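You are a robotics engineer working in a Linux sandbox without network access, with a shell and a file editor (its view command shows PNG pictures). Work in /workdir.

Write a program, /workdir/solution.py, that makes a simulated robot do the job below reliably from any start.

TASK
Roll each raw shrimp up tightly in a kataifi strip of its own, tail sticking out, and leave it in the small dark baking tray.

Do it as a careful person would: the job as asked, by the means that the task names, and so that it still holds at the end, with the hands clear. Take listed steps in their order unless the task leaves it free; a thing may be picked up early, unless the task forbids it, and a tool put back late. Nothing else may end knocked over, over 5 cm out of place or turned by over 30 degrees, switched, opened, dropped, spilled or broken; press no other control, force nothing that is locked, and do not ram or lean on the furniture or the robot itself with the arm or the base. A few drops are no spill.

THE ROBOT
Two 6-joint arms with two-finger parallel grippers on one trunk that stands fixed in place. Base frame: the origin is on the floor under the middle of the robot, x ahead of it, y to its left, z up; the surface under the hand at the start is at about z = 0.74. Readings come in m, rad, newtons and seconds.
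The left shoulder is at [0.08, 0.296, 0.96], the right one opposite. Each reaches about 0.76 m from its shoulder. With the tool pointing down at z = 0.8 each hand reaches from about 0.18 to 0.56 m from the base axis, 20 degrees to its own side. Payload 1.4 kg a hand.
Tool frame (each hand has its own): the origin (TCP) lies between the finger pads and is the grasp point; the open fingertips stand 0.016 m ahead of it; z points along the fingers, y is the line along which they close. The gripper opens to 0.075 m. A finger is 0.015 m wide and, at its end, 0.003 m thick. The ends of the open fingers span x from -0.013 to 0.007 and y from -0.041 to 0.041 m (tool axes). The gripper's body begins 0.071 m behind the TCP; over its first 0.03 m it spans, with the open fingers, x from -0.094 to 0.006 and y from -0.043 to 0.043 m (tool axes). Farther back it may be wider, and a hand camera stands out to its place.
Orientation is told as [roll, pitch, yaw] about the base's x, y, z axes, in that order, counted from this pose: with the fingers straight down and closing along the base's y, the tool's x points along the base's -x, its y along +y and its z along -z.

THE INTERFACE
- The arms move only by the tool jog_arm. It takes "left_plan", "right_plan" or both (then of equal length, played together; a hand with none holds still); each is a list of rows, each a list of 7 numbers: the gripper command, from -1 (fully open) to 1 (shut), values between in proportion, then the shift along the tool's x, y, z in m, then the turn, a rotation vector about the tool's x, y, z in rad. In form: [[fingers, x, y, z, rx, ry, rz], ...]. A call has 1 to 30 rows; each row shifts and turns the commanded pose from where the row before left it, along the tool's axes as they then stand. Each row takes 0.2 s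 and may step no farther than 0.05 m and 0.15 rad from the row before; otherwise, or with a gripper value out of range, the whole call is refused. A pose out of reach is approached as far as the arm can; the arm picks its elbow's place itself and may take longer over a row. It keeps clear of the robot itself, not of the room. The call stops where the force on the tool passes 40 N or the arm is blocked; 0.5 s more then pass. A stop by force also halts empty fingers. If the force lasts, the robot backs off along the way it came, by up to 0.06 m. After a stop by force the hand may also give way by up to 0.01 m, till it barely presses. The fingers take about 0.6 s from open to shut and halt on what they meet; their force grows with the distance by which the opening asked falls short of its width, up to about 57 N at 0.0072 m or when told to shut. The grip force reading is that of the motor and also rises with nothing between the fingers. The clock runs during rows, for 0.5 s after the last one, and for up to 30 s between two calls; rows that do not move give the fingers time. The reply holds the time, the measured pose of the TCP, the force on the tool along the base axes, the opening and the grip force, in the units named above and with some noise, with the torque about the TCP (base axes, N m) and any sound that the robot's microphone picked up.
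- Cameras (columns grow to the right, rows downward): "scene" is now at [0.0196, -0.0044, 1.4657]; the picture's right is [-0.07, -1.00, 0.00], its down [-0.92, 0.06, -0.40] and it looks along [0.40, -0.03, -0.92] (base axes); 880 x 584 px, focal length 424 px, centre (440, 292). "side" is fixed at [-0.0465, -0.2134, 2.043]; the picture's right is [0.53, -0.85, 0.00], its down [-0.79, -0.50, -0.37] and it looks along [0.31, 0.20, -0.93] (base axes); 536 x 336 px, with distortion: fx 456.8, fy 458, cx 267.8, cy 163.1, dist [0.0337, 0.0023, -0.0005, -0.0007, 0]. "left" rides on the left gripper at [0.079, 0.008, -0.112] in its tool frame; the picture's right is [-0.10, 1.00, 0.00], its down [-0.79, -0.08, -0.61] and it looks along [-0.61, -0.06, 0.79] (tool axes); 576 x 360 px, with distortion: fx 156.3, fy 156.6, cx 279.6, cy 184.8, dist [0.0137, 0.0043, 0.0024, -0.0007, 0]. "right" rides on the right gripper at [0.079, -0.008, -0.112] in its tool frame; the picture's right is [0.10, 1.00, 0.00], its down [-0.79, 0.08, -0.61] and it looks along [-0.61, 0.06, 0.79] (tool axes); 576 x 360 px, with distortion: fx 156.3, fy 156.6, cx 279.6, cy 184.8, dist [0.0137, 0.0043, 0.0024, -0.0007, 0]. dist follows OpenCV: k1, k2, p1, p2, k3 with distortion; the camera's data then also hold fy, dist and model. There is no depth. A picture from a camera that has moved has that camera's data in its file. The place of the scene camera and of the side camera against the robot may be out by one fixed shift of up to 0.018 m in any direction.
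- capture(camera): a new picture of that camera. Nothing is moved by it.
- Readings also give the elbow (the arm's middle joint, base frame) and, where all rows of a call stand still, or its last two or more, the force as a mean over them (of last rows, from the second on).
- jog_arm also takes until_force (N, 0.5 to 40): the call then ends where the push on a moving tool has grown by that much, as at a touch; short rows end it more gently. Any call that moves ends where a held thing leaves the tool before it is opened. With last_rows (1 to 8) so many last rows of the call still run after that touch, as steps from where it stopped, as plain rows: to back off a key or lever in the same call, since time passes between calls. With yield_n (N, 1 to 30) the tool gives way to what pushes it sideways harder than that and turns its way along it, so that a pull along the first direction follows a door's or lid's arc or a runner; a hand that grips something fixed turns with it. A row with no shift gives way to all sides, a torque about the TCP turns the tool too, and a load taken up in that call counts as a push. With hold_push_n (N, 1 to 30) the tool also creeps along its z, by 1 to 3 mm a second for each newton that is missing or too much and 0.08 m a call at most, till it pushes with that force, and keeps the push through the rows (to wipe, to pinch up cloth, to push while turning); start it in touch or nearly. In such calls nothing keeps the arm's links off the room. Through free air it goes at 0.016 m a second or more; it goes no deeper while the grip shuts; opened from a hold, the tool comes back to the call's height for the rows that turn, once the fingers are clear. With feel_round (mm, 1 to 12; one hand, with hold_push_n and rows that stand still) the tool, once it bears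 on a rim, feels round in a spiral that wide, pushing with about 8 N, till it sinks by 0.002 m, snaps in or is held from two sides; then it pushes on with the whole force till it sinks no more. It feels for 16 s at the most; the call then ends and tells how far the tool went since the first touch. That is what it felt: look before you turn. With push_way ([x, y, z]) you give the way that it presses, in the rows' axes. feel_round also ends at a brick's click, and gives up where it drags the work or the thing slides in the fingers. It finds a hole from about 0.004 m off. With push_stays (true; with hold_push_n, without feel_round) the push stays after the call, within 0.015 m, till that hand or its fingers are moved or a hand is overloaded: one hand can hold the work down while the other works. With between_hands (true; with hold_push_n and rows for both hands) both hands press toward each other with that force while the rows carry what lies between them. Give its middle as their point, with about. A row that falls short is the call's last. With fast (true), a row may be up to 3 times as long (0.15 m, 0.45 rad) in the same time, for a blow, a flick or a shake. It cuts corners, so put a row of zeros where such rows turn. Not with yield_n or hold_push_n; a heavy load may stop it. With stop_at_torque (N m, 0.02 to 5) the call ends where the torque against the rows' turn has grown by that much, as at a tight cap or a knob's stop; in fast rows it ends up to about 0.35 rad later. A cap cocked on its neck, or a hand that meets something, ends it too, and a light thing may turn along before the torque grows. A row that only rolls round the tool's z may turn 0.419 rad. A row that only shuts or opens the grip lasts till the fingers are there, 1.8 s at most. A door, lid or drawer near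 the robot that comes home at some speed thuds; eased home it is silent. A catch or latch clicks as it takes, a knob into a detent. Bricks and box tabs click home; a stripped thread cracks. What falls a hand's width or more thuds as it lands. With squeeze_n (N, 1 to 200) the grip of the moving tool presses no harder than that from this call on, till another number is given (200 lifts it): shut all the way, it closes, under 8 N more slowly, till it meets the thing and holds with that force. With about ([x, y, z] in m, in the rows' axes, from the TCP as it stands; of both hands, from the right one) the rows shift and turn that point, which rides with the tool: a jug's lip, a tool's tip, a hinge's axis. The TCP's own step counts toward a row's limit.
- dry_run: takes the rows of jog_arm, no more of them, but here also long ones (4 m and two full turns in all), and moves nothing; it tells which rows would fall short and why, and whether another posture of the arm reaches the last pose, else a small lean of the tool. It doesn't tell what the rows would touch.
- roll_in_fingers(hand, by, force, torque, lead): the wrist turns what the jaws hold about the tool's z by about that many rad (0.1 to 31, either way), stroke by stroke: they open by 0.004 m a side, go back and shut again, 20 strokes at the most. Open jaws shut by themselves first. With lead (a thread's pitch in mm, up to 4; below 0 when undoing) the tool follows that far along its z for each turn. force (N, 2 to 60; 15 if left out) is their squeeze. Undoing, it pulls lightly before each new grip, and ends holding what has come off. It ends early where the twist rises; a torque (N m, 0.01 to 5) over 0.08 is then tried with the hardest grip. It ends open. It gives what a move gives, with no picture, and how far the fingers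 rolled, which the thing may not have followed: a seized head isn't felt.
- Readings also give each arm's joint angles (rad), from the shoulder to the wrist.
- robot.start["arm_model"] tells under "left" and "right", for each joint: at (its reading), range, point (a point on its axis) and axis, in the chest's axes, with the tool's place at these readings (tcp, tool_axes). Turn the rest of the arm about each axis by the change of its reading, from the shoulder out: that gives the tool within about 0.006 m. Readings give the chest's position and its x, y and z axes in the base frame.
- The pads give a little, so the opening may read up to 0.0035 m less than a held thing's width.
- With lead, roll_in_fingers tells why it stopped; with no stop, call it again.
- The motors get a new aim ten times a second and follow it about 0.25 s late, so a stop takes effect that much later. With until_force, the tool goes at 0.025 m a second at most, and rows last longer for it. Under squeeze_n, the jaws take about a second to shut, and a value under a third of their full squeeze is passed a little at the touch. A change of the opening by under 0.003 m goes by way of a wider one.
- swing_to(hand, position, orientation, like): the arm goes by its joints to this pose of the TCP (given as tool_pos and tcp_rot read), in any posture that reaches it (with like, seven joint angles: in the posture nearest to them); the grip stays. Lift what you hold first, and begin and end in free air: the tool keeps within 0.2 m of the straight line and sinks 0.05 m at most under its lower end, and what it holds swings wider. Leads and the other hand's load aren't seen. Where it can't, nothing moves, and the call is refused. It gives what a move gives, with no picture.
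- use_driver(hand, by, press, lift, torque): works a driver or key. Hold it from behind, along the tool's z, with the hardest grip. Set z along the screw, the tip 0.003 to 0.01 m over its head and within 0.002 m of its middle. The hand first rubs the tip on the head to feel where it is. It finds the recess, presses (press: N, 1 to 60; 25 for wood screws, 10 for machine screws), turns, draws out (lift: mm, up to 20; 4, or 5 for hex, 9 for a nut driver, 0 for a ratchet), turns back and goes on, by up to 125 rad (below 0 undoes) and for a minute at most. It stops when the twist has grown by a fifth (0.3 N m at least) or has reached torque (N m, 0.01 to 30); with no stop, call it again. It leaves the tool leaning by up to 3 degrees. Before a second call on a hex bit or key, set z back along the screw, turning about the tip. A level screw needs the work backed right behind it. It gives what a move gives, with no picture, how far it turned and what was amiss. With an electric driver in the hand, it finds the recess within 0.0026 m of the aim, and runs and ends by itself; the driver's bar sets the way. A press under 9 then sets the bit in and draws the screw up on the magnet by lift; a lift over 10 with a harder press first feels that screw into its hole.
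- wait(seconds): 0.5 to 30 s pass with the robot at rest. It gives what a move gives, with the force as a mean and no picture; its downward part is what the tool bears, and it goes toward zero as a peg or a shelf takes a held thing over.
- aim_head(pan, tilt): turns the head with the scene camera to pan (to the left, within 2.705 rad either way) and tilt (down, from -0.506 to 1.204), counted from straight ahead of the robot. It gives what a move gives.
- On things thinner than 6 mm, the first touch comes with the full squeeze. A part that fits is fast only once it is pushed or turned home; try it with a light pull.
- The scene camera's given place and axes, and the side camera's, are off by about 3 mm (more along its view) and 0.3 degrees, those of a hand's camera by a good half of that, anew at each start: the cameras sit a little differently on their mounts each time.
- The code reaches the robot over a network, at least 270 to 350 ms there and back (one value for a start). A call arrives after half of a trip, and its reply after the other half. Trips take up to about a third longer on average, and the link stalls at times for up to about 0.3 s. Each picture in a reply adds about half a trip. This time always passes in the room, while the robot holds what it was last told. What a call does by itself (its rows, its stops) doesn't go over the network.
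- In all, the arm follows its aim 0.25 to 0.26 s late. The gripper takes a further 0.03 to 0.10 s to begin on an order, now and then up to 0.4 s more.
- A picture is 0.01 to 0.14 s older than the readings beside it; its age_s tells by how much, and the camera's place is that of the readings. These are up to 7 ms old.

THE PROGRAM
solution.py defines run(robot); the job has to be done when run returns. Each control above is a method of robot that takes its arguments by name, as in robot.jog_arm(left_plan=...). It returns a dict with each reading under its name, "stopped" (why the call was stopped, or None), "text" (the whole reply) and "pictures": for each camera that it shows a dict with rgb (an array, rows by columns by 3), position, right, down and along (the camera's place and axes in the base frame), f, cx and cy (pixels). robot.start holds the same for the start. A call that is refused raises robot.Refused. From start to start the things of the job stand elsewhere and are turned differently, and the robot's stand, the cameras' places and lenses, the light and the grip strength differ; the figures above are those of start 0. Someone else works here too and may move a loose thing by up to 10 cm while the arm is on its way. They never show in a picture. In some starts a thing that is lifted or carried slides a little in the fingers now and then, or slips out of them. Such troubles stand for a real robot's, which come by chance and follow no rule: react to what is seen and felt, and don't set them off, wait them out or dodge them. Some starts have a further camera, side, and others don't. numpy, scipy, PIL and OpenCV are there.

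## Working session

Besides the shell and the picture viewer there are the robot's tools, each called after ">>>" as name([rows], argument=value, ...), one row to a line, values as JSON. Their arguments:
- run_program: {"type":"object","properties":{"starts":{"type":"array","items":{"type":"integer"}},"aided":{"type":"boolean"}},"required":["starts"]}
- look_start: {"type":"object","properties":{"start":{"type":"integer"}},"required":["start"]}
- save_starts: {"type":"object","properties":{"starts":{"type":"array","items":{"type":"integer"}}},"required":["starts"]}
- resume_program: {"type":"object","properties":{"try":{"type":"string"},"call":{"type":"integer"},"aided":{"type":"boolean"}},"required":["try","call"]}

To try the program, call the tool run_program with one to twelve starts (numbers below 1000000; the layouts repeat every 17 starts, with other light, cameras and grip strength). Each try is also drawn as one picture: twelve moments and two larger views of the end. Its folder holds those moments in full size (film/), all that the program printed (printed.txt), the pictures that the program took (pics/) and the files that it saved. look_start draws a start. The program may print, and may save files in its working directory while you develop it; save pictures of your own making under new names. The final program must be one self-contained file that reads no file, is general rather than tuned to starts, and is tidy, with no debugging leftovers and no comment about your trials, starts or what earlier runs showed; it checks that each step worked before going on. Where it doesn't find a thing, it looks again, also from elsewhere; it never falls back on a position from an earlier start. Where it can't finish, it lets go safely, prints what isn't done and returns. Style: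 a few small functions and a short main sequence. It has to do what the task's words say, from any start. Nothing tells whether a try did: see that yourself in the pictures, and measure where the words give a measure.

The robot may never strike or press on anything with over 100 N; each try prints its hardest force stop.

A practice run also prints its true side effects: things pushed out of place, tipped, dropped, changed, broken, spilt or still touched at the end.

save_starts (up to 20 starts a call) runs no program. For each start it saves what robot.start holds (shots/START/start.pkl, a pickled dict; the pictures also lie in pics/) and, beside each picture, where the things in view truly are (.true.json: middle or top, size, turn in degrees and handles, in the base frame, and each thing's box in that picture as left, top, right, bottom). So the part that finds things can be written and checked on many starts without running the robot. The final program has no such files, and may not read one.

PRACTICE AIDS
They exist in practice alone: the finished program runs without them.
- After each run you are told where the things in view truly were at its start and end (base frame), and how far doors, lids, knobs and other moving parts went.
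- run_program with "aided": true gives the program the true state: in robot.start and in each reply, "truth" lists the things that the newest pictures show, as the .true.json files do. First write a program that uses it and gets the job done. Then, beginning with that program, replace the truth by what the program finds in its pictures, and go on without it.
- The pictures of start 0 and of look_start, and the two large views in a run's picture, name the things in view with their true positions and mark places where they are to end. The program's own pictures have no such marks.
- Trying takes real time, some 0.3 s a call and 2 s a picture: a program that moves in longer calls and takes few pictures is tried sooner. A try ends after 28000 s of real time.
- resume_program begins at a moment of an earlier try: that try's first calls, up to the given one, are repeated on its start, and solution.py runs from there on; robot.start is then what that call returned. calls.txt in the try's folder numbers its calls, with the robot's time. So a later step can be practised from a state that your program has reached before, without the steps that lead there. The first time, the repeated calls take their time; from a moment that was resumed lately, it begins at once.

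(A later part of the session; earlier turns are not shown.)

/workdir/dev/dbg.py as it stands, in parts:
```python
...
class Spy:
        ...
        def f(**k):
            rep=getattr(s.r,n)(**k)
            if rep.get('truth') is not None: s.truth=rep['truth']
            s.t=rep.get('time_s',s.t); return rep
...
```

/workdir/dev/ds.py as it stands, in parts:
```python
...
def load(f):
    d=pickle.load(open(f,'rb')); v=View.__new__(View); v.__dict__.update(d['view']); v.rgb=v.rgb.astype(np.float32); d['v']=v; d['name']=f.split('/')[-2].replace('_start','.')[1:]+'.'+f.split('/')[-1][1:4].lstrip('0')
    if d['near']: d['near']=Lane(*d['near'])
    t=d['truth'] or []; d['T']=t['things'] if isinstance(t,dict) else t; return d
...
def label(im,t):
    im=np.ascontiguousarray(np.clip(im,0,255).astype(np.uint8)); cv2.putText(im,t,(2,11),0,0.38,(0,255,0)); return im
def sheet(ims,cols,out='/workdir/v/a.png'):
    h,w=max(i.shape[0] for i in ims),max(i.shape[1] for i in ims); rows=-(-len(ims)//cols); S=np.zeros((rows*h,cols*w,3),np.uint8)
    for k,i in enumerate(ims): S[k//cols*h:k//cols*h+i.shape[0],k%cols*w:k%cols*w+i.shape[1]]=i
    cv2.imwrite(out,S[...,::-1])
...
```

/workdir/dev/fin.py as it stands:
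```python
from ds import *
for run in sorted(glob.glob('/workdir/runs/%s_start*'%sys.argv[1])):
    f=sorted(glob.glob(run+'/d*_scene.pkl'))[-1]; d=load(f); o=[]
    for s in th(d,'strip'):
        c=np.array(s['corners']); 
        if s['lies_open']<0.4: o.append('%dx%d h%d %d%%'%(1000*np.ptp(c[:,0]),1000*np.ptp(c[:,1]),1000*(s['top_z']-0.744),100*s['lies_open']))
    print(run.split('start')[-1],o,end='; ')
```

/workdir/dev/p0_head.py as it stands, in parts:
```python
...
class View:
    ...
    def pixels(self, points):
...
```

>>> run_program(starts=[51,52,53,56,57,59,60,63,64,65,66,67], aided=true)

```text
start 51: the program ran to its end; ended at 743 s after 373 calls; force stops 0; side effects: none; picture: runs/040_start51/film.png
truly, at the start (base frame, m): small dark baking tray top [0.34, -0.235, 0.744], turned -90.0 degrees; buttered kataifi strip middle [0.333, 0.093, 0.763], its own corners [[0.219, 0.114, 0.761], [0.218, 0.074, 0.761], [0.449, 0.074, 0.763], [0.449, 0.109, 0.763]], 100% lying open; buttered kataifi strip middle [0.331, -0.037, 0.763], its own corners [[0.216, -0.017, 0.761], [0.217, -0.054, 0.761], [0.445, -0.058, 0.763], [0.448, -0.019, 0.763]], 100% lying open; straightened raw shrimp middle [0.297, 0.328, 0.755], turned -34.0 degrees; straightened raw shrimp middle [0.473, 0.328, 0.75], turned -76.0 degrees; pastry board middle [0.363, 0.027, 0.751], turned -91.0 degrees; blue shrimp dish middle [0.289, 0.304, 0.746], turned -83.0 degrees; small dark baking tray middle [0.34, -0.235, 0.747], turned -90.0 degrees; recipe leaflet middle [0.612, 0.05, 0.873], turned -89.0 degrees
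truly, at the end (base frame, m): small dark baking tray top [0.338, -0.252, 0.744], turned -87.0 degrees; buttered kataifi strip middle [0.349, -0.186, 0.76], its own corners [[0.314, -0.194, 0.745], [0.354, -0.197, 0.745], [0.376, -0.179, 0.767], [0.344, -0.176, 0.756]], 28% lying open; buttered kataifi strip middle [0.299, -0.31, 0.759], its own corners [[0.32, -0.304, 0.745], [0.288, -0.322, 0.745], [0.279, -0.324, 0.77], [0.307, -0.319, 0.755]], 26% lying open; straightened raw shrimp middle [0.313, -0.297, 0.758], turned -157.0 degrees; straightened raw shrimp middle [0.37, -0.185, 0.761], turned -169.0 degrees; small dark baking tray middle [0.338, -0.252, 0.747], turned -87.0 degrees; blue shrimp dish middle [0.289, 0.304, 0.746], turned -83.0 degrees; sealed dough carton middle [0.6, -0.328, 0.765], turned -94.0 degrees; pastry board middle [0.363, 0.027, 0.751], turned -91.0 degrees

start 52: the program ran to its end; ended at 709 s after 324 calls; force stops 0; side effects: none; picture: runs/040_start52/film.png
truly, at the start (base frame, m): small dark baking tray top [0.49, -0.285, 0.744], turned -90.0 degrees; buttered kataifi strip middle [0.483, 0.05, 0.763], its own corners [[0.368, 0.068, 0.761], [0.368, 0.028, 0.761], [0.599, 0.034, 0.763], [0.598, 0.07, 0.763]], 100% lying open; buttered kataifi strip middle [0.484, -0.08, 0.763], its own corners [[0.368, -0.062, 0.761], [0.371, -0.099, 0.761], [0.598, -0.097, 0.763], [0.6, -0.058, 0.763]], 100% lying open; straightened raw shrimp middle [0.324, 0.179, 0.75], turned -88.0 degrees; straightened raw shrimp middle [0.537, 0.289, 0.755], turned -134.0 degrees; pastry board middle [0.515, -0.015, 0.751], turned -89.0 degrees; blue shrimp dish middle [0.536, 0.257, 0.746], turned -112.0 degrees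; small dark baking tray middle [0.49, -0.285, 0.747], turned -90.0 degrees
truly, at the end (base frame, m): small dark baking tray top [0.487, -0.304, 0.744], turned -93.0 degrees; buttered kataifi strip middle [0.499, -0.367, 0.761], its own corners [[0.485, -0.374, 0.764], [0.522, -0.382, 0.75], [0.498, -0.368, 0.745], [0.463, -0.368, 0.748]], 25% lying open; buttered kataifi strip middle [0.452, -0.259, 0.759], its own corners [[0.479, -0.25, 0.764], [0.451, -0.255, 0.749], [0.428, -0.266, 0.745], [0.466, -0.274, 0.745]], 23% lying open; straightened raw shrimp middle [0.435, -0.26, 0.763], turned -5.0 degrees; straightened raw shrimp middle [0.52, -0.367, 0.76], turned 167.0 degrees; small dark baking tray middle [0.487, -0.304, 0.747], turned -93.0 degrees; blue shrimp dish middle [0.536, 0.257, 0.746], turned -112.0 degrees

start 53: the program ran to its end; ended at 596 s after 281 calls; force stops 0; side effects: none; picture: runs/040_start53/film.png
truly, at the start (base frame, m): small dark baking tray top [0.49, -0.385, 0.744], turned -90.0 degrees; buttered kataifi strip middle [0.463, -0.051, 0.763], its own corners [[0.349, -0.026, 0.761], [0.347, -0.066, 0.761], [0.577, -0.074, 0.763], [0.579, -0.038, 0.763]], 100% lying open; buttered kataifi strip middle [0.457, -0.181, 0.763], its own corners [[0.342, -0.156, 0.761], [0.342, -0.194, 0.761], [0.569, -0.205, 0.763], [0.573, -0.166, 0.763]], 100% lying open; straightened raw shrimp middle [0.664, 0.167, 0.75], turned -136.0 degrees; straightened raw shrimp middle [0.418, 0.185, 0.755], turned 17.0 degrees; blue shrimp dish middle [0.434, 0.151, 0.746], turned -98.0 degrees; pastry board middle [0.491, -0.117, 0.751], turned -93.0 degrees; small dark baking tray middle [0.49, -0.385, 0.747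], turned -90.0 degrees
truly, at the end (base frame, m): small dark baking tray top [0.531, -0.402, 0.744], turned -85.0 degrees; buttered kataifi strip middle [0.589, -0.416, 0.75], its own corners [[0.574, -0.449, 0.752], [0.606, -0.426, 0.758], [0.582, -0.32, 0.745], [0.547, -0.326, 0.745]], 77% lying open; buttered kataifi strip middle [0.49, -0.345, 0.761], its own corners [[0.515, -0.348, 0.751], [0.478, -0.353, 0.75], [0.476, -0.363, 0.745], [0.515, -0.36, 0.747]], 21% lying open; straightened raw shrimp middle [0.465, -0.347, 0.764], turned 5.0 degrees; straightened raw shrimp middle [0.582, -0.466, 0.757], turned 14.0 degrees; blue shrimp dish middle [0.434, 0.151, 0.746], turned -98.0 degrees; small dark baking tray middle [0.531, -0.402, 0.747], turned -85.0 degrees
Not done: the roll is not to be seen in the tray

start 56: the program ran to its end; ended at 690 s after 321 calls; force stops 0; side effects: none; picture: runs/040_start56/film.png
truly, at the start (base frame, m): small dark baking tray top [0.44, -0.335, 0.744], turned -90.0 degrees; buttered kataifi strip middle [0.381, 0.023, 0.763], its own corners [[0.271, 0.061, 0.761], [0.264, 0.022, 0.761], [0.492, -0.013, 0.763], [0.498, 0.023, 0.763]], 100% lying open; buttered kataifi strip middle [0.36, -0.105, 0.763], its own corners [[0.249, -0.067, 0.761], [0.245, -0.104, 0.761], [0.469, -0.142, 0.763], [0.477, -0.104, 0.763]], 100% lying open; straightened raw shrimp middle [0.41, 0.221, 0.755], turned -42.0 degrees; straightened raw shrimp middle [0.53, 0.255, 0.75], turned 73.0 degrees; blue shrimp dish middle [0.367, 0.244, 0.746], turned -90.0 degrees; pastry board middle [0.401, -0.046, 0.751], turned -100.0 degrees; small dark baking tray middle [0.44, -0.335, 0.747], turned -90.0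 degrees; recipe leaflet middle [0.713, 0.026, 0.873], turned -89.0 degrees
truly, at the end (base frame, m): small dark baking tray top [0.44, -0.339, 0.744], turned -90.0 degrees; buttered kataifi strip middle [0.482, -0.289, 0.76], its own corners [[0.457, -0.283, 0.745], [0.496, -0.286, 0.745], [0.507, -0.293, 0.772], [0.479, -0.277, 0.761]], 25% lying open; buttered kataifi strip middle [0.409, -0.404, 0.761], its own corners [[0.431, -0.398, 0.745], [0.395, -0.406, 0.745], [0.387, -0.408, 0.77], [0.421, -0.41, 0.771]], 21% lying open; straightened raw shrimp middle [0.464, -0.293, 0.758], turned -2.0 degrees; straightened raw shrimp middle [0.386, -0.404, 0.761], turned 8.0 degrees; blue shrimp dish middle [0.367, 0.244, 0.746], turned -90.0 degrees; small dark baking tray middle [0.44, -0.339, 0.747], turned -90.0 degrees; pastry board middle [0.401, -0.046, 0.751], turned -100.0 degrees

start 57: the program ran to its end; ended at 657 s after 297 calls; force stops 0; side effects: none; picture: runs/040_start57/film.png
truly, at the start (base frame, m): small dark baking tray top [0.44, -0.335, 0.744], turned -90.0 degrees; buttered kataifi strip middle [0.383, -0.012, 0.763], its own corners [[0.268, 0.004, 0.761], [0.269, -0.036, 0.761], [0.499, -0.025, 0.763], [0.498, 0.011, 0.763]], 100% lying open; buttered kataifi strip middle [0.388, -0.141, 0.763], its own corners [[0.272, -0.127, 0.761], [0.275, -0.164, 0.761], [0.502, -0.156, 0.763], [0.503, -0.117, 0.763]], 100% lying open; straightened raw shrimp middle [0.428, 0.214, 0.755], turned 86.0 degrees; straightened raw shrimp middle [0.466, 0.187, 0.755], turned -100.0 degrees; blue shrimp dish middle [0.402, 0.21, 0.746], turned -97.0 degrees; pastry board middle [0.417, -0.075, 0.751], turned -88.0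 degrees; recipe leaflet middle [0.697, 0.074, 0.873], turned -87.0 degrees; small dark baking tray middle [0.44, -0.335, 0.747], turned -90.0 degrees
truly, at the end (base frame, m): small dark baking tray top [0.431, -0.332, 0.744], turned -93.0 degrees; buttered kataifi strip middle [0.447, -0.39, 0.76], its own corners [[0.428, -0.382, 0.748], [0.469, -0.382, 0.751], [0.456, -0.391, 0.745], [0.421, -0.397, 0.745]], 24% lying open; buttered kataifi strip middle [0.443, -0.271, 0.758], its own corners [[0.478, -0.259, 0.764], [0.457, -0.279, 0.754], [0.463, -0.242, 0.758], [0.429, -0.227, 0.756]], 37% lying open; straightened raw shrimp middle [0.428, -0.385, 0.76], turned -7.0 degrees; straightened raw shrimp middle [0.442, -0.285, 0.762], turned 77.0 degrees; blue shrimp dish middle [0.402, 0.21, 0.746], turned -97.0 degrees; small dark baking tray middle [0.431, -0.332, 0.747], turned -93.0 degrees; pastry board middle [0.417, -0.075, 0.751], turned -88.0 degrees
Not done: the folded shrimp slipped out of the fingers
Not done: the strip does not wind up

start 59: the program ran to its end; ended at 472 s after 251 calls; force stops 0; side effects: kw strip is still touched; picture: runs/040_start59/film.png
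truly, at the start (base frame, m): small dark baking tray top [0.39, -0.335, 0.744], turned -90.0 degrees; buttered kataifi strip middle [0.368, -0.009, 0.763], its own corners [[0.252, 0.006, 0.761], [0.253, -0.034, 0.761], [0.484, -0.023, 0.763], [0.483, 0.013, 0.763]], 100% lying open; buttered kataifi strip middle [0.372, -0.139, 0.763], its own corners [[0.256, -0.125, 0.761], [0.259, -0.162, 0.761], [0.487, -0.154, 0.763], [0.487, -0.115, 0.763]], 100% lying open; straightened raw shrimp middle [0.335, 0.216, 0.755], turned 37.0 degrees; straightened raw shrimp middle [0.461, 0.174, 0.75], turned -122.0 degrees; blue shrimp dish middle [0.314, 0.199, 0.746], turned -84.0 degrees; pastry board middle [0.401, -0.073, 0.751], turned -88.0 degrees; small dark baking tray middle [0.39, -0.335, 0.747], turned -90.0 degrees; recipe leaflet middle [0.656, -0.032, 0.873], turned -88.0 degrees
truly, at the end (base frame, m): small dark baking tray top [0.39, -0.337, 0.744], turned -90.0 degrees; buttered kataifi strip middle [0.291, -0.443, 0.87], its own corners [[0.306, -0.442, 0.755], [0.266, -0.439, 0.755], [0.283, -0.436, 0.987], [0.311, -0.44, 0.978]], 9% lying open; buttered kataifi strip middle [0.353, -0.4, 0.76], its own corners [[0.37, -0.383, 0.745], [0.333, -0.39, 0.745], [0.334, -0.414, 0.759], [0.372, -0.41, 0.756]], 21% lying open; straightened raw shrimp middle [0.333, -0.4, 0.762], turned 4.0 degrees; straightened raw shrimp middle [0.486, -0.262, 0.762], turned -129.0 degrees; blue shrimp dish middle [0.314, 0.199, 0.746], turned -84.0 degrees; small dark baking tray middle [0.39, -0.337, 0.747], turned -90.0 degrees; sealed dough carton middle [0.65, -0.428, 0.765], turned -94.0 degrees; pastry board middle [0.401, -0.073, 0.751], turned -88.0 degrees
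Not done: no shrimp is to be seen

start 60: the program ran to its end; ended at 396 s after 200 calls; force stops 0; side effects: none; picture: runs/040_start60/film.png
truly, at the start (base frame, m): small dark baking tray top [0.39, -0.335, 0.744], turned -90.0 degrees; buttered kataifi strip middle [0.373, -0.002, 0.763], its own corners [[0.257, 0.017, 0.761], [0.257, -0.024, 0.761], [0.488, -0.018, 0.763], [0.488, 0.018, 0.763]], 100% lying open; buttered kataifi strip middle [0.374, -0.132, 0.763], its own corners [[0.258, -0.114, 0.761], [0.26, -0.151, 0.761], [0.487, -0.149, 0.763], [0.489, -0.11, 0.763]], 100% lying open; straightened raw shrimp middle [0.265, 0.213, 0.75], turned 89.0 degrees; straightened raw shrimp middle [0.537, 0.231, 0.75], turned 84.0 degrees; blue shrimp dish middle [0.39, 0.22, 0.746], turned -90.0 degrees; pastry board middle [0.404, -0.067, 0.751], turned -90.0 degrees; small dark baking tray middle [0.39, -0.335, 0.747], turned -90.0 degrees; recipe leaflet middle [0.656, -0.063, 0.873], turned -91.0 degrees
truly, at the end (base frame, m): small dark baking tray top [0.389, -0.342, 0.744], turned -89.0 degrees; buttered kataifi strip middle [0.373, -0.002, 0.763], its own corners [[0.257, 0.017, 0.761], [0.257, -0.024, 0.761], [0.488, -0.018, 0.763], [0.488, 0.018, 0.763]], 100% lying open; buttered kataifi strip middle [0.356, -0.407, 0.76], its own corners [[0.384, -0.387, 0.745], [0.347, -0.395, 0.745], [0.329, -0.419, 0.765], [0.36, -0.411, 0.772]], 26% lying open; straightened raw shrimp middle [0.418, 0.021, 0.775], turned -91.0 degrees; straightened raw shrimp middle [0.332, -0.409, 0.761], turned 9.0 degrees; small dark baking tray middle [0.389, -0.342, 0.747], turned -89.0 degrees; blue shrimp dish middle [0.39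, 0.22, 0.746], turned -90.0 degrees; sealed dough carton middle [0.65, -0.428, 0.765], turned -94.0 degrees; pastry board middle [0.404, -0.067, 0.751], turned -90.0 degrees
Not done: the strip's end is not to be seen

start 63: the program ran to its end; ended at 597 s after 283 calls; force stops 0; side effects: none; picture: runs/040_start63/film.png
truly, at the start (base frame, m): small dark baking tray top [0.44, -0.185, 0.744], turned -90.0 degrees; buttered kataifi strip middle [0.413, 0.173, 0.763], its own corners [[0.298, 0.193, 0.761], [0.297, 0.153, 0.761], [0.528, 0.155, 0.763], [0.529, 0.191, 0.763]], 100% lying open; buttered kataifi strip middle [0.412, 0.043, 0.763], its own corners [[0.296, 0.063, 0.761], [0.298, 0.026, 0.761], [0.525, 0.023, 0.763], [0.528, 0.062, 0.763]], 100% lying open; straightened raw shrimp middle [0.524, 0.391, 0.75], turned -124.0 degrees; straightened raw shrimp middle [0.39, 0.378, 0.755], turned -96.0 degrees; blue shrimp dish middle [0.356, 0.381, 0.746], turned -92.0 degrees; pastry board middle [0.443, 0.108, 0.751], turned -91.0 degrees; small dark baking tray middle [0.44, -0.185, 0.747], turned -90.0 degrees
truly, at the end (base frame, m): small dark baking tray top [0.44, -0.195, 0.744], turned -93.0 degrees; buttered kataifi strip middle [0.48, -0.258, 0.759], its own corners [[0.453, -0.269, 0.746], [0.49, -0.259, 0.751], [0.51, -0.25, 0.745], [0.474, -0.253, 0.745]], 28% lying open; buttered kataifi strip middle [0.416, -0.127, 0.76], its own corners [[0.442, -0.117, 0.757], [0.404, -0.117, 0.755], [0.39, -0.126, 0.745], [0.428, -0.134, 0.745]], 25% lying open; straightened raw shrimp middle [0.394, -0.131, 0.761], turned -2.0 degrees; straightened raw shrimp middle [0.448, -0.26, 0.759], turned 11.0 degrees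; blue shrimp dish middle [0.356, 0.381, 0.746], turned -92.0 degrees; small dark baking tray middle [0.44, -0.195, 0.747], turned -93.0 degrees; pastry board middle [0.443, 0.108, 0.751], turned -91.0 degrees

start 64: the program ran to its end; ended at 566 s after 291 calls; force stops 0; side effects: none; picture: runs/040_start64/film.png
truly, at the start (base frame, m): small dark baking tray top [0.39, -0.185, 0.744], turned -90.0 degrees; buttered kataifi strip middle [0.36, 0.178, 0.763], its own corners [[0.245, 0.201, 0.761], [0.244, 0.161, 0.761], [0.475, 0.157, 0.763], [0.476, 0.192, 0.763]], 100% lying open; buttered kataifi strip middle [0.355, 0.048, 0.763], its own corners [[0.24, 0.071, 0.761], [0.241, 0.034, 0.761], [0.468, 0.025, 0.763], [0.472, 0.064, 0.763]], 100% lying open; straightened raw shrimp middle [0.335, 0.368, 0.756], turned -42.0 degrees; straightened raw shrimp middle [0.426, 0.38, 0.755], turned -85.0 degrees; blue shrimp dish middle [0.392, 0.376, 0.746], turned -81.0 degrees; pastry board middle [0.388, 0.112, 0.751], turned -92.0 degrees; small dark baking tray middle [0.39, -0.185, 0.747], turned -90.0 degrees; recipe leaflet middle [0.65, 0.107, 0.873], turned -88.0 degrees
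truly, at the end (base frame, m): small dark baking tray top [0.379, -0.24, 0.744], turned -78.0 degrees; buttered kataifi strip middle [0.332, 0.009, 0.758], its own corners [[0.315, -0.101, 0.741], [0.355, -0.101, 0.744], [0.343, 0.12, 0.766], [0.309, 0.116, 0.763]], 100% lying open; buttered kataifi strip middle [0.32, -0.319, 0.76], its own corners [[0.341, -0.293, 0.745], [0.305, -0.299, 0.745], [0.291, -0.31, 0.758], [0.33, -0.305, 0.763]], 28% lying open; straightened raw shrimp middle [0.34, -0.317, 0.762], turned -168.0 degrees; straightened raw shrimp middle [0.304, 0.088, 0.775], turned -3.0 degrees; small dark baking tray middle [0.379, -0.24, 0.747], turned -78.0 degrees; blue shrimp dish middle [0.392, 0.376, 0.746], turned -81.0 degrees; sealed dough carton middle [0.65, -0.278, 0.765], turned -94.0 degrees; pastry board middle [0.389, 0.112, 0.751], turned -92.0 degrees
Not done: the folded shrimp is not to be seen

start 65: the program ran to its end; ended at 658 s after 317 calls; force stops 0; side effects: none; picture: runs/040_start65/film.png
truly, at the start (base frame, m): small dark baking tray top [0.39, -0.335, 0.744], turned -90.0 degrees; buttered kataifi strip middle [0.327, 0.032, 0.763], its own corners [[0.211, 0.043, 0.761], [0.213, 0.003, 0.761], [0.443, 0.023, 0.763], [0.441, 0.059, 0.763]], 100% lying open; buttered kataifi strip middle [0.336, -0.097, 0.763], its own corners [[0.219, -0.087, 0.761], [0.224, -0.124, 0.761], [0.451, -0.108, 0.763], [0.45, -0.069, 0.763]], 100% lying open; straightened raw shrimp middle [0.348, 0.24, 0.756], turned -36.0 degrees; straightened raw shrimp middle [0.47, 0.279, 0.755], turned 113.0 degrees; pastry board middle [0.362, -0.03, 0.751], turned -86.0 degrees; blue shrimp dish middle [0.416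, 0.266, 0.746], turned -117.0 degrees; small dark baking tray middle [0.39, -0.335, 0.747], turned -90.0 degrees; recipe leaflet middle [0.653, 0.016, 0.873], turned -88.0 degrees
truly, at the end (base frame, m): small dark baking tray top [0.394, -0.317, 0.744], turned -94.0 degrees; buttered kataifi strip middle [0.435, -0.257, 0.759], its own corners [[0.413, -0.266, 0.745], [0.451, -0.279, 0.746], [0.446, -0.246, 0.761], [0.412, -0.242, 0.757]], 24% lying open; buttered kataifi strip middle [0.329, -0.378, 0.76], its own corners [[0.347, -0.358, 0.745], [0.31, -0.358, 0.745], [0.31, -0.363, 0.764], [0.349, -0.369, 0.766]], 20% lying open; straightened raw shrimp middle [0.354, -0.384, 0.763], turned 173.0 degrees; straightened raw shrimp middle [0.411, -0.258, 0.762], turned -4.0 degrees; small dark baking tray middle [0.394, -0.317, 0.747], turned -94.0 degrees; blue shrimp dish middle [0.417, 0.267, 0.746], turned -117.0 degrees; pastry board middle [0.362, -0.03, 0.751], turned -86.0 degrees; sealed dough carton middle [0.65, -0.428, 0.765], turned -94.0 degrees

start 66: the program ran to its end; ended at 665 s after 307 calls; force stops 0; side effects: none; picture: runs/040_start66/film.png
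truly, at the start (base frame, m): small dark baking tray top [0.49, -0.285, 0.744], turned -90.0 degrees; buttered kataifi strip middle [0.424, 0.05, 0.763], its own corners [[0.308, 0.066, 0.761], [0.309, 0.026, 0.761], [0.54, 0.036, 0.763], [0.539, 0.072, 0.763]], 100% lying open; buttered kataifi strip middle [0.427, -0.08, 0.763], its own corners [[0.311, -0.064, 0.761], [0.314, -0.101, 0.761], [0.541, -0.095, 0.763], [0.543, -0.056, 0.763]], 100% lying open; straightened raw shrimp middle [0.409, 0.26, 0.755], turned 48.0 degrees; straightened raw shrimp middle [0.615, 0.235, 0.75], turned 66.0 degrees; blue shrimp dish middle [0.437, 0.282, 0.746], turned -107.0 degrees; pastry board middle [0.457, -0.014, 0.751], turned -88.0 degrees; small dark baking tray middle [0.49, -0.285, 0.747], turned -90.0 degrees
truly, at the end (base frame, m): small dark baking tray top [0.488, -0.303, 0.744], turned -94.0 degrees; buttered kataifi strip middle [0.516, -0.371, 0.76], its own corners [[0.503, -0.379, 0.768], [0.541, -0.382, 0.754], [0.541, -0.367, 0.745], [0.506, -0.361, 0.745]], 25% lying open; buttered kataifi strip middle [0.431, -0.258, 0.759], its own corners [[0.457, -0.243, 0.76], [0.419, -0.247, 0.756], [0.401, -0.271, 0.745], [0.439, -0.278, 0.745]], 25% lying open; straightened raw shrimp middle [0.494, -0.37, 0.762], turned 3.0 degrees; straightened raw shrimp middle [0.454, -0.26, 0.76], turned 180.0 degrees; blue shrimp dish middle [0.437, 0.282, 0.746], turned -107.0 degrees; small dark baking tray middle [0.488, -0.303, 0.747], turned -94.0 degrees; pastry board middle [0.457, -0.014, 0.751], turned -88.0 degrees

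start 67: the program ran to its end; ended at 689 s after 327 calls; force stops 0; side effects: none; picture: runs/040_start67/film.png
truly, at the start (base frame, m): small dark baking tray top [0.34, -0.285, 0.744], turned -90.0 degrees; buttered kataifi strip middle [0.296, 0.056, 0.763], its own corners [[0.181, 0.077, 0.761], [0.18, 0.037, 0.761], [0.411, 0.038, 0.763], [0.412, 0.073, 0.763]], 100% lying open; buttered kataifi strip middle [0.294, -0.073, 0.763], its own corners [[0.179, -0.053, 0.761], [0.18, -0.09, 0.761], [0.408, -0.094, 0.763], [0.41, -0.055, 0.763]], 100% lying open; straightened raw shrimp middle [0.239, 0.249, 0.755], turned 101.0 degrees; straightened raw shrimp middle [0.442, 0.348, 0.75], turned -69.0 degrees; pastry board middle [0.326, -0.009, 0.751], turned -91.0 degrees; blue shrimp dish middle [0.245, 0.277, 0.746], turned -83.0 degrees; small dark baking tray middle [0.34, -0.285, 0.747], turned -90.0 degrees; recipe leaflet middle [0.6, 0.058, 0.873], turned -89.0 degrees
truly, at the end (base frame, m): small dark baking tray top [0.338, -0.299, 0.744], turned -89.0 degrees; buttered kataifi strip middle [0.378, -0.232, 0.76], its own corners [[0.35, -0.246, 0.745], [0.39, -0.251, 0.748], [0.405, -0.223, 0.764], [0.377, -0.233, 0.75]], 24% lying open; buttered kataifi strip middle [0.283, -0.364, 0.76], its own corners [[0.303, -0.359, 0.745], [0.265, -0.358, 0.745], [0.256, -0.375, 0.765], [0.292, -0.372, 0.751]], 22% lying open; straightened raw shrimp middle [0.301, -0.362, 0.761], turned 173.0 degrees; straightened raw shrimp middle [0.361, -0.232, 0.763], turned -4.0 degrees; small dark baking tray middle [0.338, -0.299, 0.747], turned -89.0 degrees; blue shrimp dish middle [0.245, 0.277, 0.746], turned -83.0 degrees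; sealed dough carton middle [0.6, -0.378, 0.765], turned -94.0 degrees; pastry board middle [0.326, -0.009, 0.751], turned -91.0 degrees; recipe leaflet middle [0.6, 0.058, 0.873], turned -89.0 degrees
```

```bash
cd /workdir; python3 dev/brief.py 040; cd dev; python3 fin.py 040
```

```text
51 flap:0.076,press:0.003 p p wr a252 r19 L154 fo a254 r20 L156 pi27 a268 r13 L154 ov a325 r14 L144 le a285 r15 L149 [w-6 285 L149/156 g16 k24 o-7] [347 L130/133 g15 k31 o10] [470 L89/98 g31 k43 o-12] [w-10 634 L51/50 g19 k42 o-4] [681 L36/43 g17 k46 o-5] [831 L-10/24 g33 k53 o-6] p0(w0.0) p STOP left  17  the held thing left the tool p p wr a269 r22 L155 fo a272 r17 L156 pi25 a289 r17 L150 ov a295 r16 L153 le a285 r16 L159 pi24 a290 r14 L150 ov a342 r18 L134 le a316 r15 L138 [w-4 316 L138/149 g13 k29 o3] [447 L97/150 g21 k40 o11] [587 L70/142 g21 k34 o14] [749 L30/30 g22 k35 o13] [813 L6/13 g23 k42 o16]
52 flap:0.072,press:0.003 p p p wr a242 r21 L153 fo a265 r26 L158 pi25 a290 r22 L152 ov a341 r21 L138 le a295 r20 L150 [w-4 294 L150/160 g16 k21 o-22] [349 L128/134 g26 k32 o12] [474 L93/103 g24 k38 o-15] [562 L68/75 g23 k42 o-3] [679 L43/48 g17 k40 o-2] [778 L8/17 g43 k49 o-7] p wr a218 r26 L153 fo a287 r28 L158 pi26 a295 r24 L153 ov a317 r24 L137 le a284 r25 L153 pi26 a278 r23 L148 ov a323 r22 L130 le a293 r25 L144 [w-8 293 L144/152 g20 k27 o8] [370 L112/127 g31 k44 o16] [521 L75/84 g19 k45 o15] [605 L52/58 g18 k48 o15] [727 L16/24 g37 k55 o16] [799 L-7/24 g27 k58 o17]
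53 flap:0.076,press:0.003 p p wr a244 r25 L147 fo a266 r28 L152 pi26 a288 r25 L148 ov a318 r19 L135 le a281 r27 L148 [w-8 281 L148/152 g16 k26 o-7] [326 L120/123 g22 k45 o32] [447 L84/91 g27 k53 o3] [563 L56/64 g19 k54 o14] [668 L28/35 g17 k57 o8] [699 L16/20 g23 k62 o9] p wr a224 r23 L154 fo a275 r30 L154 pi25 a286 r28 L150 ov a335 r29 L125 le a274 r28 L154 pi25 a282 r29 L151 ov a334 r25 L131 le a278 r26 L146 [278 L146/155 g16 k28 o-5] MISSED 0 NONE wall 44 NONE roll 45 NONE wall 46 NONE roll 47 NONE wall 48 NONE roll 49 NONE wall 50 NONE roll 51 STUCK the roll is not to be seen in the tray
56 flap:0.072,press:0.003 p p wr a280 r20 L159 fo a287 r20 L158 pi27 a297 r17 L158 ov a334 r16 L147 le a305 r15 L151 [305 L151/157 g16 k18 o-1] [430 L123/126 g21 k18 o10] [593 L83/85 g18 k20 o1] [690 L56/59 g15 k24 o4] [812 L19/25 g22 k29 o7] [859 L-2/22 g24 k37 o7] p wr a240 r17 L159 fo a260 r20 L158 pi27 a268 r14 L156 ov a266 r14 L162 le a268 r16 L162 pi27 a270 r15 L157 ov a323 r15 L140 le a285 r14 L150 [w-4 285 L150/157 g16 k23 o-12] [439 L115/118 g28 k24 o-3] [565 L80/82 g18 k30 o-5] [676 L41/44 g20 k42 o-8] [854 L-9/19 g40 k46 o-9]
57 flap:0.076,press:0.003 p p wr a256 r32 L146 fo a289 r30 L149 pi28 a287 r28 L140 STOP right  13  the held thing left the tool ov a155 r6 L-29 STUCK the folded shrimp slipped out of the fingers p STOP right  20  the arm was blocked (arm near the robot's bo wr a268 r40 L134 fo a276 r42 L136 pi26 a282 r38 L131 ov a313 r38 L124 le a283 r39 L139 pi25 a284 r34 L135 ov a321 r28 L122 le a283 r31 L134 [283 L133/184 g15 k40 o-7] [284 L125/182 g18 k48 o6] [396 L88/155 g31 k62 o-12] [494 L64/167 g21 k62 o-8] [w-4 591 L40/165 g16 k63 o-3] [635 L22/189 g17 k71 o-3] [752 L-22/169 g33 k86 o-1] [821 L-18/189 g19 k64 o-0] [918 L40/175 g22 k-21 o-3] [944 L29/180 g21 k-17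 o-10] STUCK the strip does not wind up
59 flap:0.076,press:0.003 p p wr a262 r29 L153 fo a280 r27 L156 pi25 a291 r21 L151 ov a338 r20 L136 le a298 r18 L150 [298 L150/157 g15 k20 o-1] [437 L113/120 g22 k27 o2] [576 L75/79 g20 k32 o-4] [679 L48/54 g16 k35 o2] [792 L12/20 g23 k41 o-2] p NONE shrimp 32 NONE shrimp 33 p NONE shrimp 39 NONE end 41 NONE shrimp 43 NONE shrimp 44 NONE shrimp 45 STUCK no shrimp is to be seen
60 flap:0.072,press:0.003 p p wr a265 r24 L162 fo a270 r23 L161 pi26 a302 r13 L154 ov a354 r13 L149 le a327 r11 L154 [327 L154/162 g16 k11 o16] [462 L123/125 g21 k11 o30] [593 L86/88 g20 k17 o13] [731 L52/57 g16 k18 o14] [849 L15/20 g22 k23 o15] p NONE end 31 STUCK the strip's end is not to be seen
63 flap:0.076,press:0.003 p wr a245 r26 L149 fo a282 r28 L152 pi25 a290 r27 L145 ov a331 r25 L129 le a292 r21 L142 [w-4 292 L142/143 g16 k30 o-15] [417 L105/107 g24 k40 o-4] [549 L68/72 g21 k45 o-3] [702 L27/31 g24 k50 o-4] [801 L-3/21 g24 k54 o-5] p wr a232 r31 L151 fo a287 r32 L154 pi25 a289 r28 L144 ov a293 r29 L129 le a291 r27 L135 pi28 a287 r27 L129 ov a317 r25 L130 le a284 r29 L145 [w-7 284 L145/148 g16 k28 o20] [w-4 354 L116/114 g27 k43 o51] [525 L71/74 g21 k48 o17] [655 L41/45 g14 k47 o25] [757 L6/23 g26 k57 o24]
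64 flap:0.072,press:0.003 p wr a274 r14 L144 fo a231 r19 L157 pi27 a219 r13 L152 ov a263 r16 L140 le a225 r19 L143 [w-11 226 L143/142 g19 k42 o21] [w-18 267 L127/126 g19 k50 o15] [w-9 276 L122/122 g18 k53 o12] [298 L105/109 g23 k65 o-1] [w-11 444 L75/82 g22 k63 o-5] [w-15 591 L41/41 g26 k62 o-4] [636 L24/30 g18 k69 o-9] p wr a252 r23 L157 fo a162 r16 L157 pi24 a174 r21 L165 ov a169 r24 L162 le a78 r45 L175 pi20 a69 r28 L193 NONE roll 43 NONE roll 44 NONE roll 45 NONE roll 46 STUCK the folded shrimp is not to be seen
65 flap:0.076,press:0.003 p p wr a259 r31 L150 fo a287 r25 L152 pi26 a287 r25 L148 ov a328 r24 L137 le a287 r21 L146 [w-6 287 L146/147 g15 k27 o-1] MISSED 0 [w+29 275 L138/142 g24 k37 o-12] [268 L136/134 g16 k40 o-7] [360 L95/99 g22 k63 o4] [508 L58/61 g17 k65 o8] [626 L25/27 g16 k70 o7] [623 L23/25 g16 k73 o8] p wr a264 r25 L155 fo a271 r24 L154 pi27 a274 r13 L152 ov a274 r14 L155 le a278 r21 L154 pi25 a292 r17 L151 ov a349 r16 L140 le a297 r17 L149 [w-4 297 L149/153 g15 k22 o9] [464 L113/116 g22 k20 o6] [560 L88/88 g18 k23 o13] [686 L52/54 g18 k29 o10] [799 L13/17 g25 k38 o1]
66 flap:0.072,press:0.003 p wr a228 r27 L150 fo a238 r31 L156 pi27 a266 r15 L149 ov a324 r14 L140 le a279 r17 L151 [279 L151/155 g15 k23 o-2] [437 L115/116 g23 k25 o8] [445 L114/115 g23 k24 o19] [448 L111/113 g23 k26 o16] [474 L79/87 g22 k52 o7] [604 L65/67 g20 k35 o9] [801 L17/17 g45 k34 o12] p wr a236 r27 L147 fo a287 r32 L146 pi25 a287 r34 L139 ov a278 r32 L127 le a269 r33 L144 pi26 a280 r26 L140 ov a333 r25 L136 le a288 r21 L148 [w-7 288 L148/150 g15 k24 o-14] [370 L125/131 g13 k31 o-26] [450 L101/114 g19 k36 o6] [w-16 556 L73/79 g23 k39 o4] [675 L42/45 g16 k42 o4] [805 L5/23 g21 k45 o9]
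67 flap:0.076,press:0.003 STOP left  ["w 4 (row 4: the arm would meet the robot's body p wr a257 r28 L157 fo a276 r24 L158 pi25 a295 r20 L155 ov a339 r19 L142 le a290 r19 L150 [w-10 290 L150/159 g15 k22 o-10] [334 L129/135 g22 k34 o13] [494 L97/109 g21 k29 o17] [580 L71/77 g21 k35 o-4] [676 L44/56 g16 k39 o-8] [798 L1/27 g26 k51 o-4] p wr a264 r28 L148 fo a268 r27 L156 pi28 a270 r19 L152 ov a276 r13 L152 le a268 r15 L156 pi27 a274 r14 L151 ov a329 r15 L136 le a281 r13 L147 [281 L147/153 g17 k27 o-20] [382 L124/128 g17 k29 o-8] [506 L86/91 g25 k38 o2] [637 L51/48 g23 k42 o-9] [697 L30/35 g19 k48 o-10] [w+5 761 L15/19 g20 k47 o-11]
51 ['64x28 h35 28%', '57x48 h31 26%']; 52 ['63x41 h35 25%', '47x38 h33 23%']; 53 ['47x34 h39 21%']; 56 ['49x38 h33 25%', '50x41 h34 21%']; 57 ['47x39 h36 24%', '49x76 h38 37%']; 59 ['41x18 h243 8%', '41x36 h34 21%']; 60 ['60x35 h37 26%']; 63 ['63x35 h35 28%', '47x35 h33 25%']; 64 ['55x46 h35 28%']; 65 ['50x45 h33 24%', '39x41 h37 20%']; 66 ['55x32 h35 25%', '57x31 h36 25%']; 67 ['55x34 h35 24%', '47x38 h33 22%']; 
```

```bash
cd /workdir; c() { cut -c1-125; }; echo 59; tail -12 runs/040_start59/log.txt | c; echo 60; tail -7 runs/040_start60/log.txt | c; echo 57; sed -n '9,17p;20,27p' runs/040_start57/log.txt | c; echo 53; tail -19 runs/040_start53/log.txt | head -9| c; echo 64; sed -n '8,24p' runs/040_start64/log.txt | c; grep -A4 'held left' runs/040_start64/log.txt | tail -5 | c
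```

```text
59
z0.6 F2 s-11,3,18.0 n230 | z49.1 F-2 s-10,1,13.0 n230
laid [74. -1.] w75 tip78,61 s86,-2,13 y1 a81 r76 o2 L155,4,-1
NONE shrimp 39
again [-5. -1.] 0.0
pinch floor 2.1
held right -5 14 over-215 W0.0 w0 tip9,7 s87,-0,13 y1 a82 r76 o2 L155,4,-1
NONE end 41
NONE shrimp 43
NONE shrimp 44
NONE shrimp 45
again None None
STUCK no shrimp is to be seen
60
c w+0 s12,4 l20 r16.8 T g22 z17 a129 L15,1 i-10 o15 y9
t337
pick left [87.  0. 10.] floor -4.8 z6.5 w21.3 w21.3
z-0.7 F0 s-8,9,15.0 n231 | z47.8 F-2 s-8,9,13.0 n231
laid [70. -0.] w75 tip70,59 s78,-9,13 y0 a80 r71 o-0 L161,4,-1
NONE end 31
STUCK the strip's end is not to be seen
57
laid [81. -3.] w75 tip80,62 s77,-10,13 y1 a80 r82 o2 L149,3,1
again [ 4. -6.] -6.0
held right -40 10 over17 W2.0 w2 tip12,8 s78,-9,13 y1 a92 r76 o2 L149,3,1
wrapped 29 W2.0 w2 tip109,14 s81,-9,13 y0 a256 r32 o11 L146,4,1
folded w75 tip81,59 s78,-9,13 y1 a289 r30 o16 L149,3,1
tray floor -1.0
carry right [-15.   0.  42.  10.] floor 0.5
pinched w28 tip8,10 s3,-15,12 y-7 a287 r28 o14 L140,-3,0
STOP right stopped in row 13 (right hand): the held thing left the tool; the commanded pose is now th []
pick left [85.  0. 10.] floor -1.1 z5.6 w21.4 w21.4
z0.4 F2 s-6,0,18.0 n230 | z47.5 F-2 s-6,-2,13.0 n230
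laid [76.  3.] w75 tip76,59 s72,0,13 y0 a79 r76 o-6 L155,-3,1
STOP right stopped in row 20 (right hand): the arm was blocked (arm near the robot's body); the comma []
again [-12.   8.] 6.0
held right -40 25 over2 W1.7 w2 tip-6,8 s57,0,13 y0 a89 r74 o-6 L155,-3,1
wrapped 29 W1.7 w2 tip118,9 s79,2,13 y8 a268 r40 o-0 L134,-5,1
folded w75 tip73,56 s76,0,13 y10 a276 r42 o-1 L136,-2,1
53
left w60 tip15,44 s-13,5,13 y0 a274 r28 o-4 L154,2,1
carry right [-15.   0.  42.  15.] floor 0.7
pinched w25 tip3,8 s2,8,12 y4 a282 r29 o-4 L151,3,0
over w25 tip32,25 s40,4,29 y4 a334 r25 o-2 L131,16,15
down w25 tip13,16 s22,2,21 y4 a320 r21 o-2 L138,15,3
left w60 tip40,38 s14,2,13 y4 a278 r26 o1 L146,15,2
lean 15
c w-3 s3,-14 l155 r13.5 T g16 z13 a278 L146,2 i1 o-5 y5
  rode 22 w31 tip22,14 s-7,-41,13 y13 a275 r24 o12 L138,37,1
64
again [-4. -5.] -3.0
pinch floor 1.4
held left -5 10 over-193 W0.0 w0 tip9,4 s67,20,12 y3 a81 r74 o6 L156,5,-1
again [ 5. -4.] 0.0
pinch floor 1.8
held left -5 10 over-216 W2.2 w2 tip12,6 s90,-7,12 y3 a83 r66 o4 L156,5,-1
wrapped 40 W1.9 w2 tip102,13 s103,-7,12 y0 a274 r14 o7 L144,5,-1
folded w75 tip78,59 s89,-7,12 y0 a231 r19 o9 L157,5,-1
tray floor -4.2
carry right [-5.  0. 42. 15.] floor -2.1
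pinched w27 tip4,10 s16,-2,15 y1 a219 r13 o8 L152,5,1
over w28 tip31,24 s34,7,27 y-7 a263 r16 o5 L140,-4,16
down w27 tip9,18 s11,6,22 y-5 a265 r16 o5 L142,1,6
left w60 tip40,41 s10,9,17 y-9 a225 r19 o5 L143,-2,5
lean 0
c w-11 s16,-3 l142 r13.5 T g19 z13 a226 L143,1 i7 o21 y10
  rode 22 w31 tip24,12 s22,13,16 y-6 a251 r22 o2 L123,-4,5
held left -5 5 over-216 W1.9 w2 tip10,4 s86,0,12 y0 a89 r67 o1 L159,6,-1
wrapped 40 W1.9 w2 tip93,18 s88,0,13 y0 a252 r23 o4 L157,6,-1
folded w75 tip70,61 s88,0,12 y0 a162 r16 o4 L157,6,-1
tray floor -5.5
carry left [ -5. -20. -10.  10.] floor 0.0
```

```bash
cd /workdir/dev; cat > show.py <<'E'
from ds import *
ims=[]
for a in sys.argv[2:]:
    s,n=a.split('.'); f=glob.glob('/workdir/runs/%s_start%s/d%03d_*.pkl'%(sys.argv[1],s,int(n)))[0]; d=load(f); v=d['v']; im=np.ascontiguousarray(np.clip(v.rgb*1.15,0,255).astype(np.uint8))
    if d['near']: cv2.circle(im,tuple(v.pixels(d['near'].point).round().astype(int).tolist()),3,(255,0,0),1)
    im=im[100:460,150:726] if 'scene' in f else im
    ims.append(label(cv2.resize(im,(480,300),interpolation=cv2.INTER_AREA),d['name']+f[f.rindex('_'):-4]))
sheet(ims,3)
E
ls ../runs/040_start59/ | grep '^d0[34]' | tr '\n' ' '; python3 show.py 040 59.32 59.39 59.41 59.43 60.30 60.31 53.43 53.45 64.36
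```

```text
d030_end.pkl d031_end.pkl d032_shrimp.pkl d033_shrimp.pkl d034_scene.pkl d035_shrimp.pkl d036_shrimp.pkl d037_end.pkl d038_end.pkl d039_shrimp.pkl d040_shrimp.pkl d041_end.pkl d042_end.pkl d043_shrimp.pkl d044_shrimp.pkl d045_shrimp.pkl d046_scene.pkl d047_scene.pkl d048_scene.pkl d049_scene.pkl 
```

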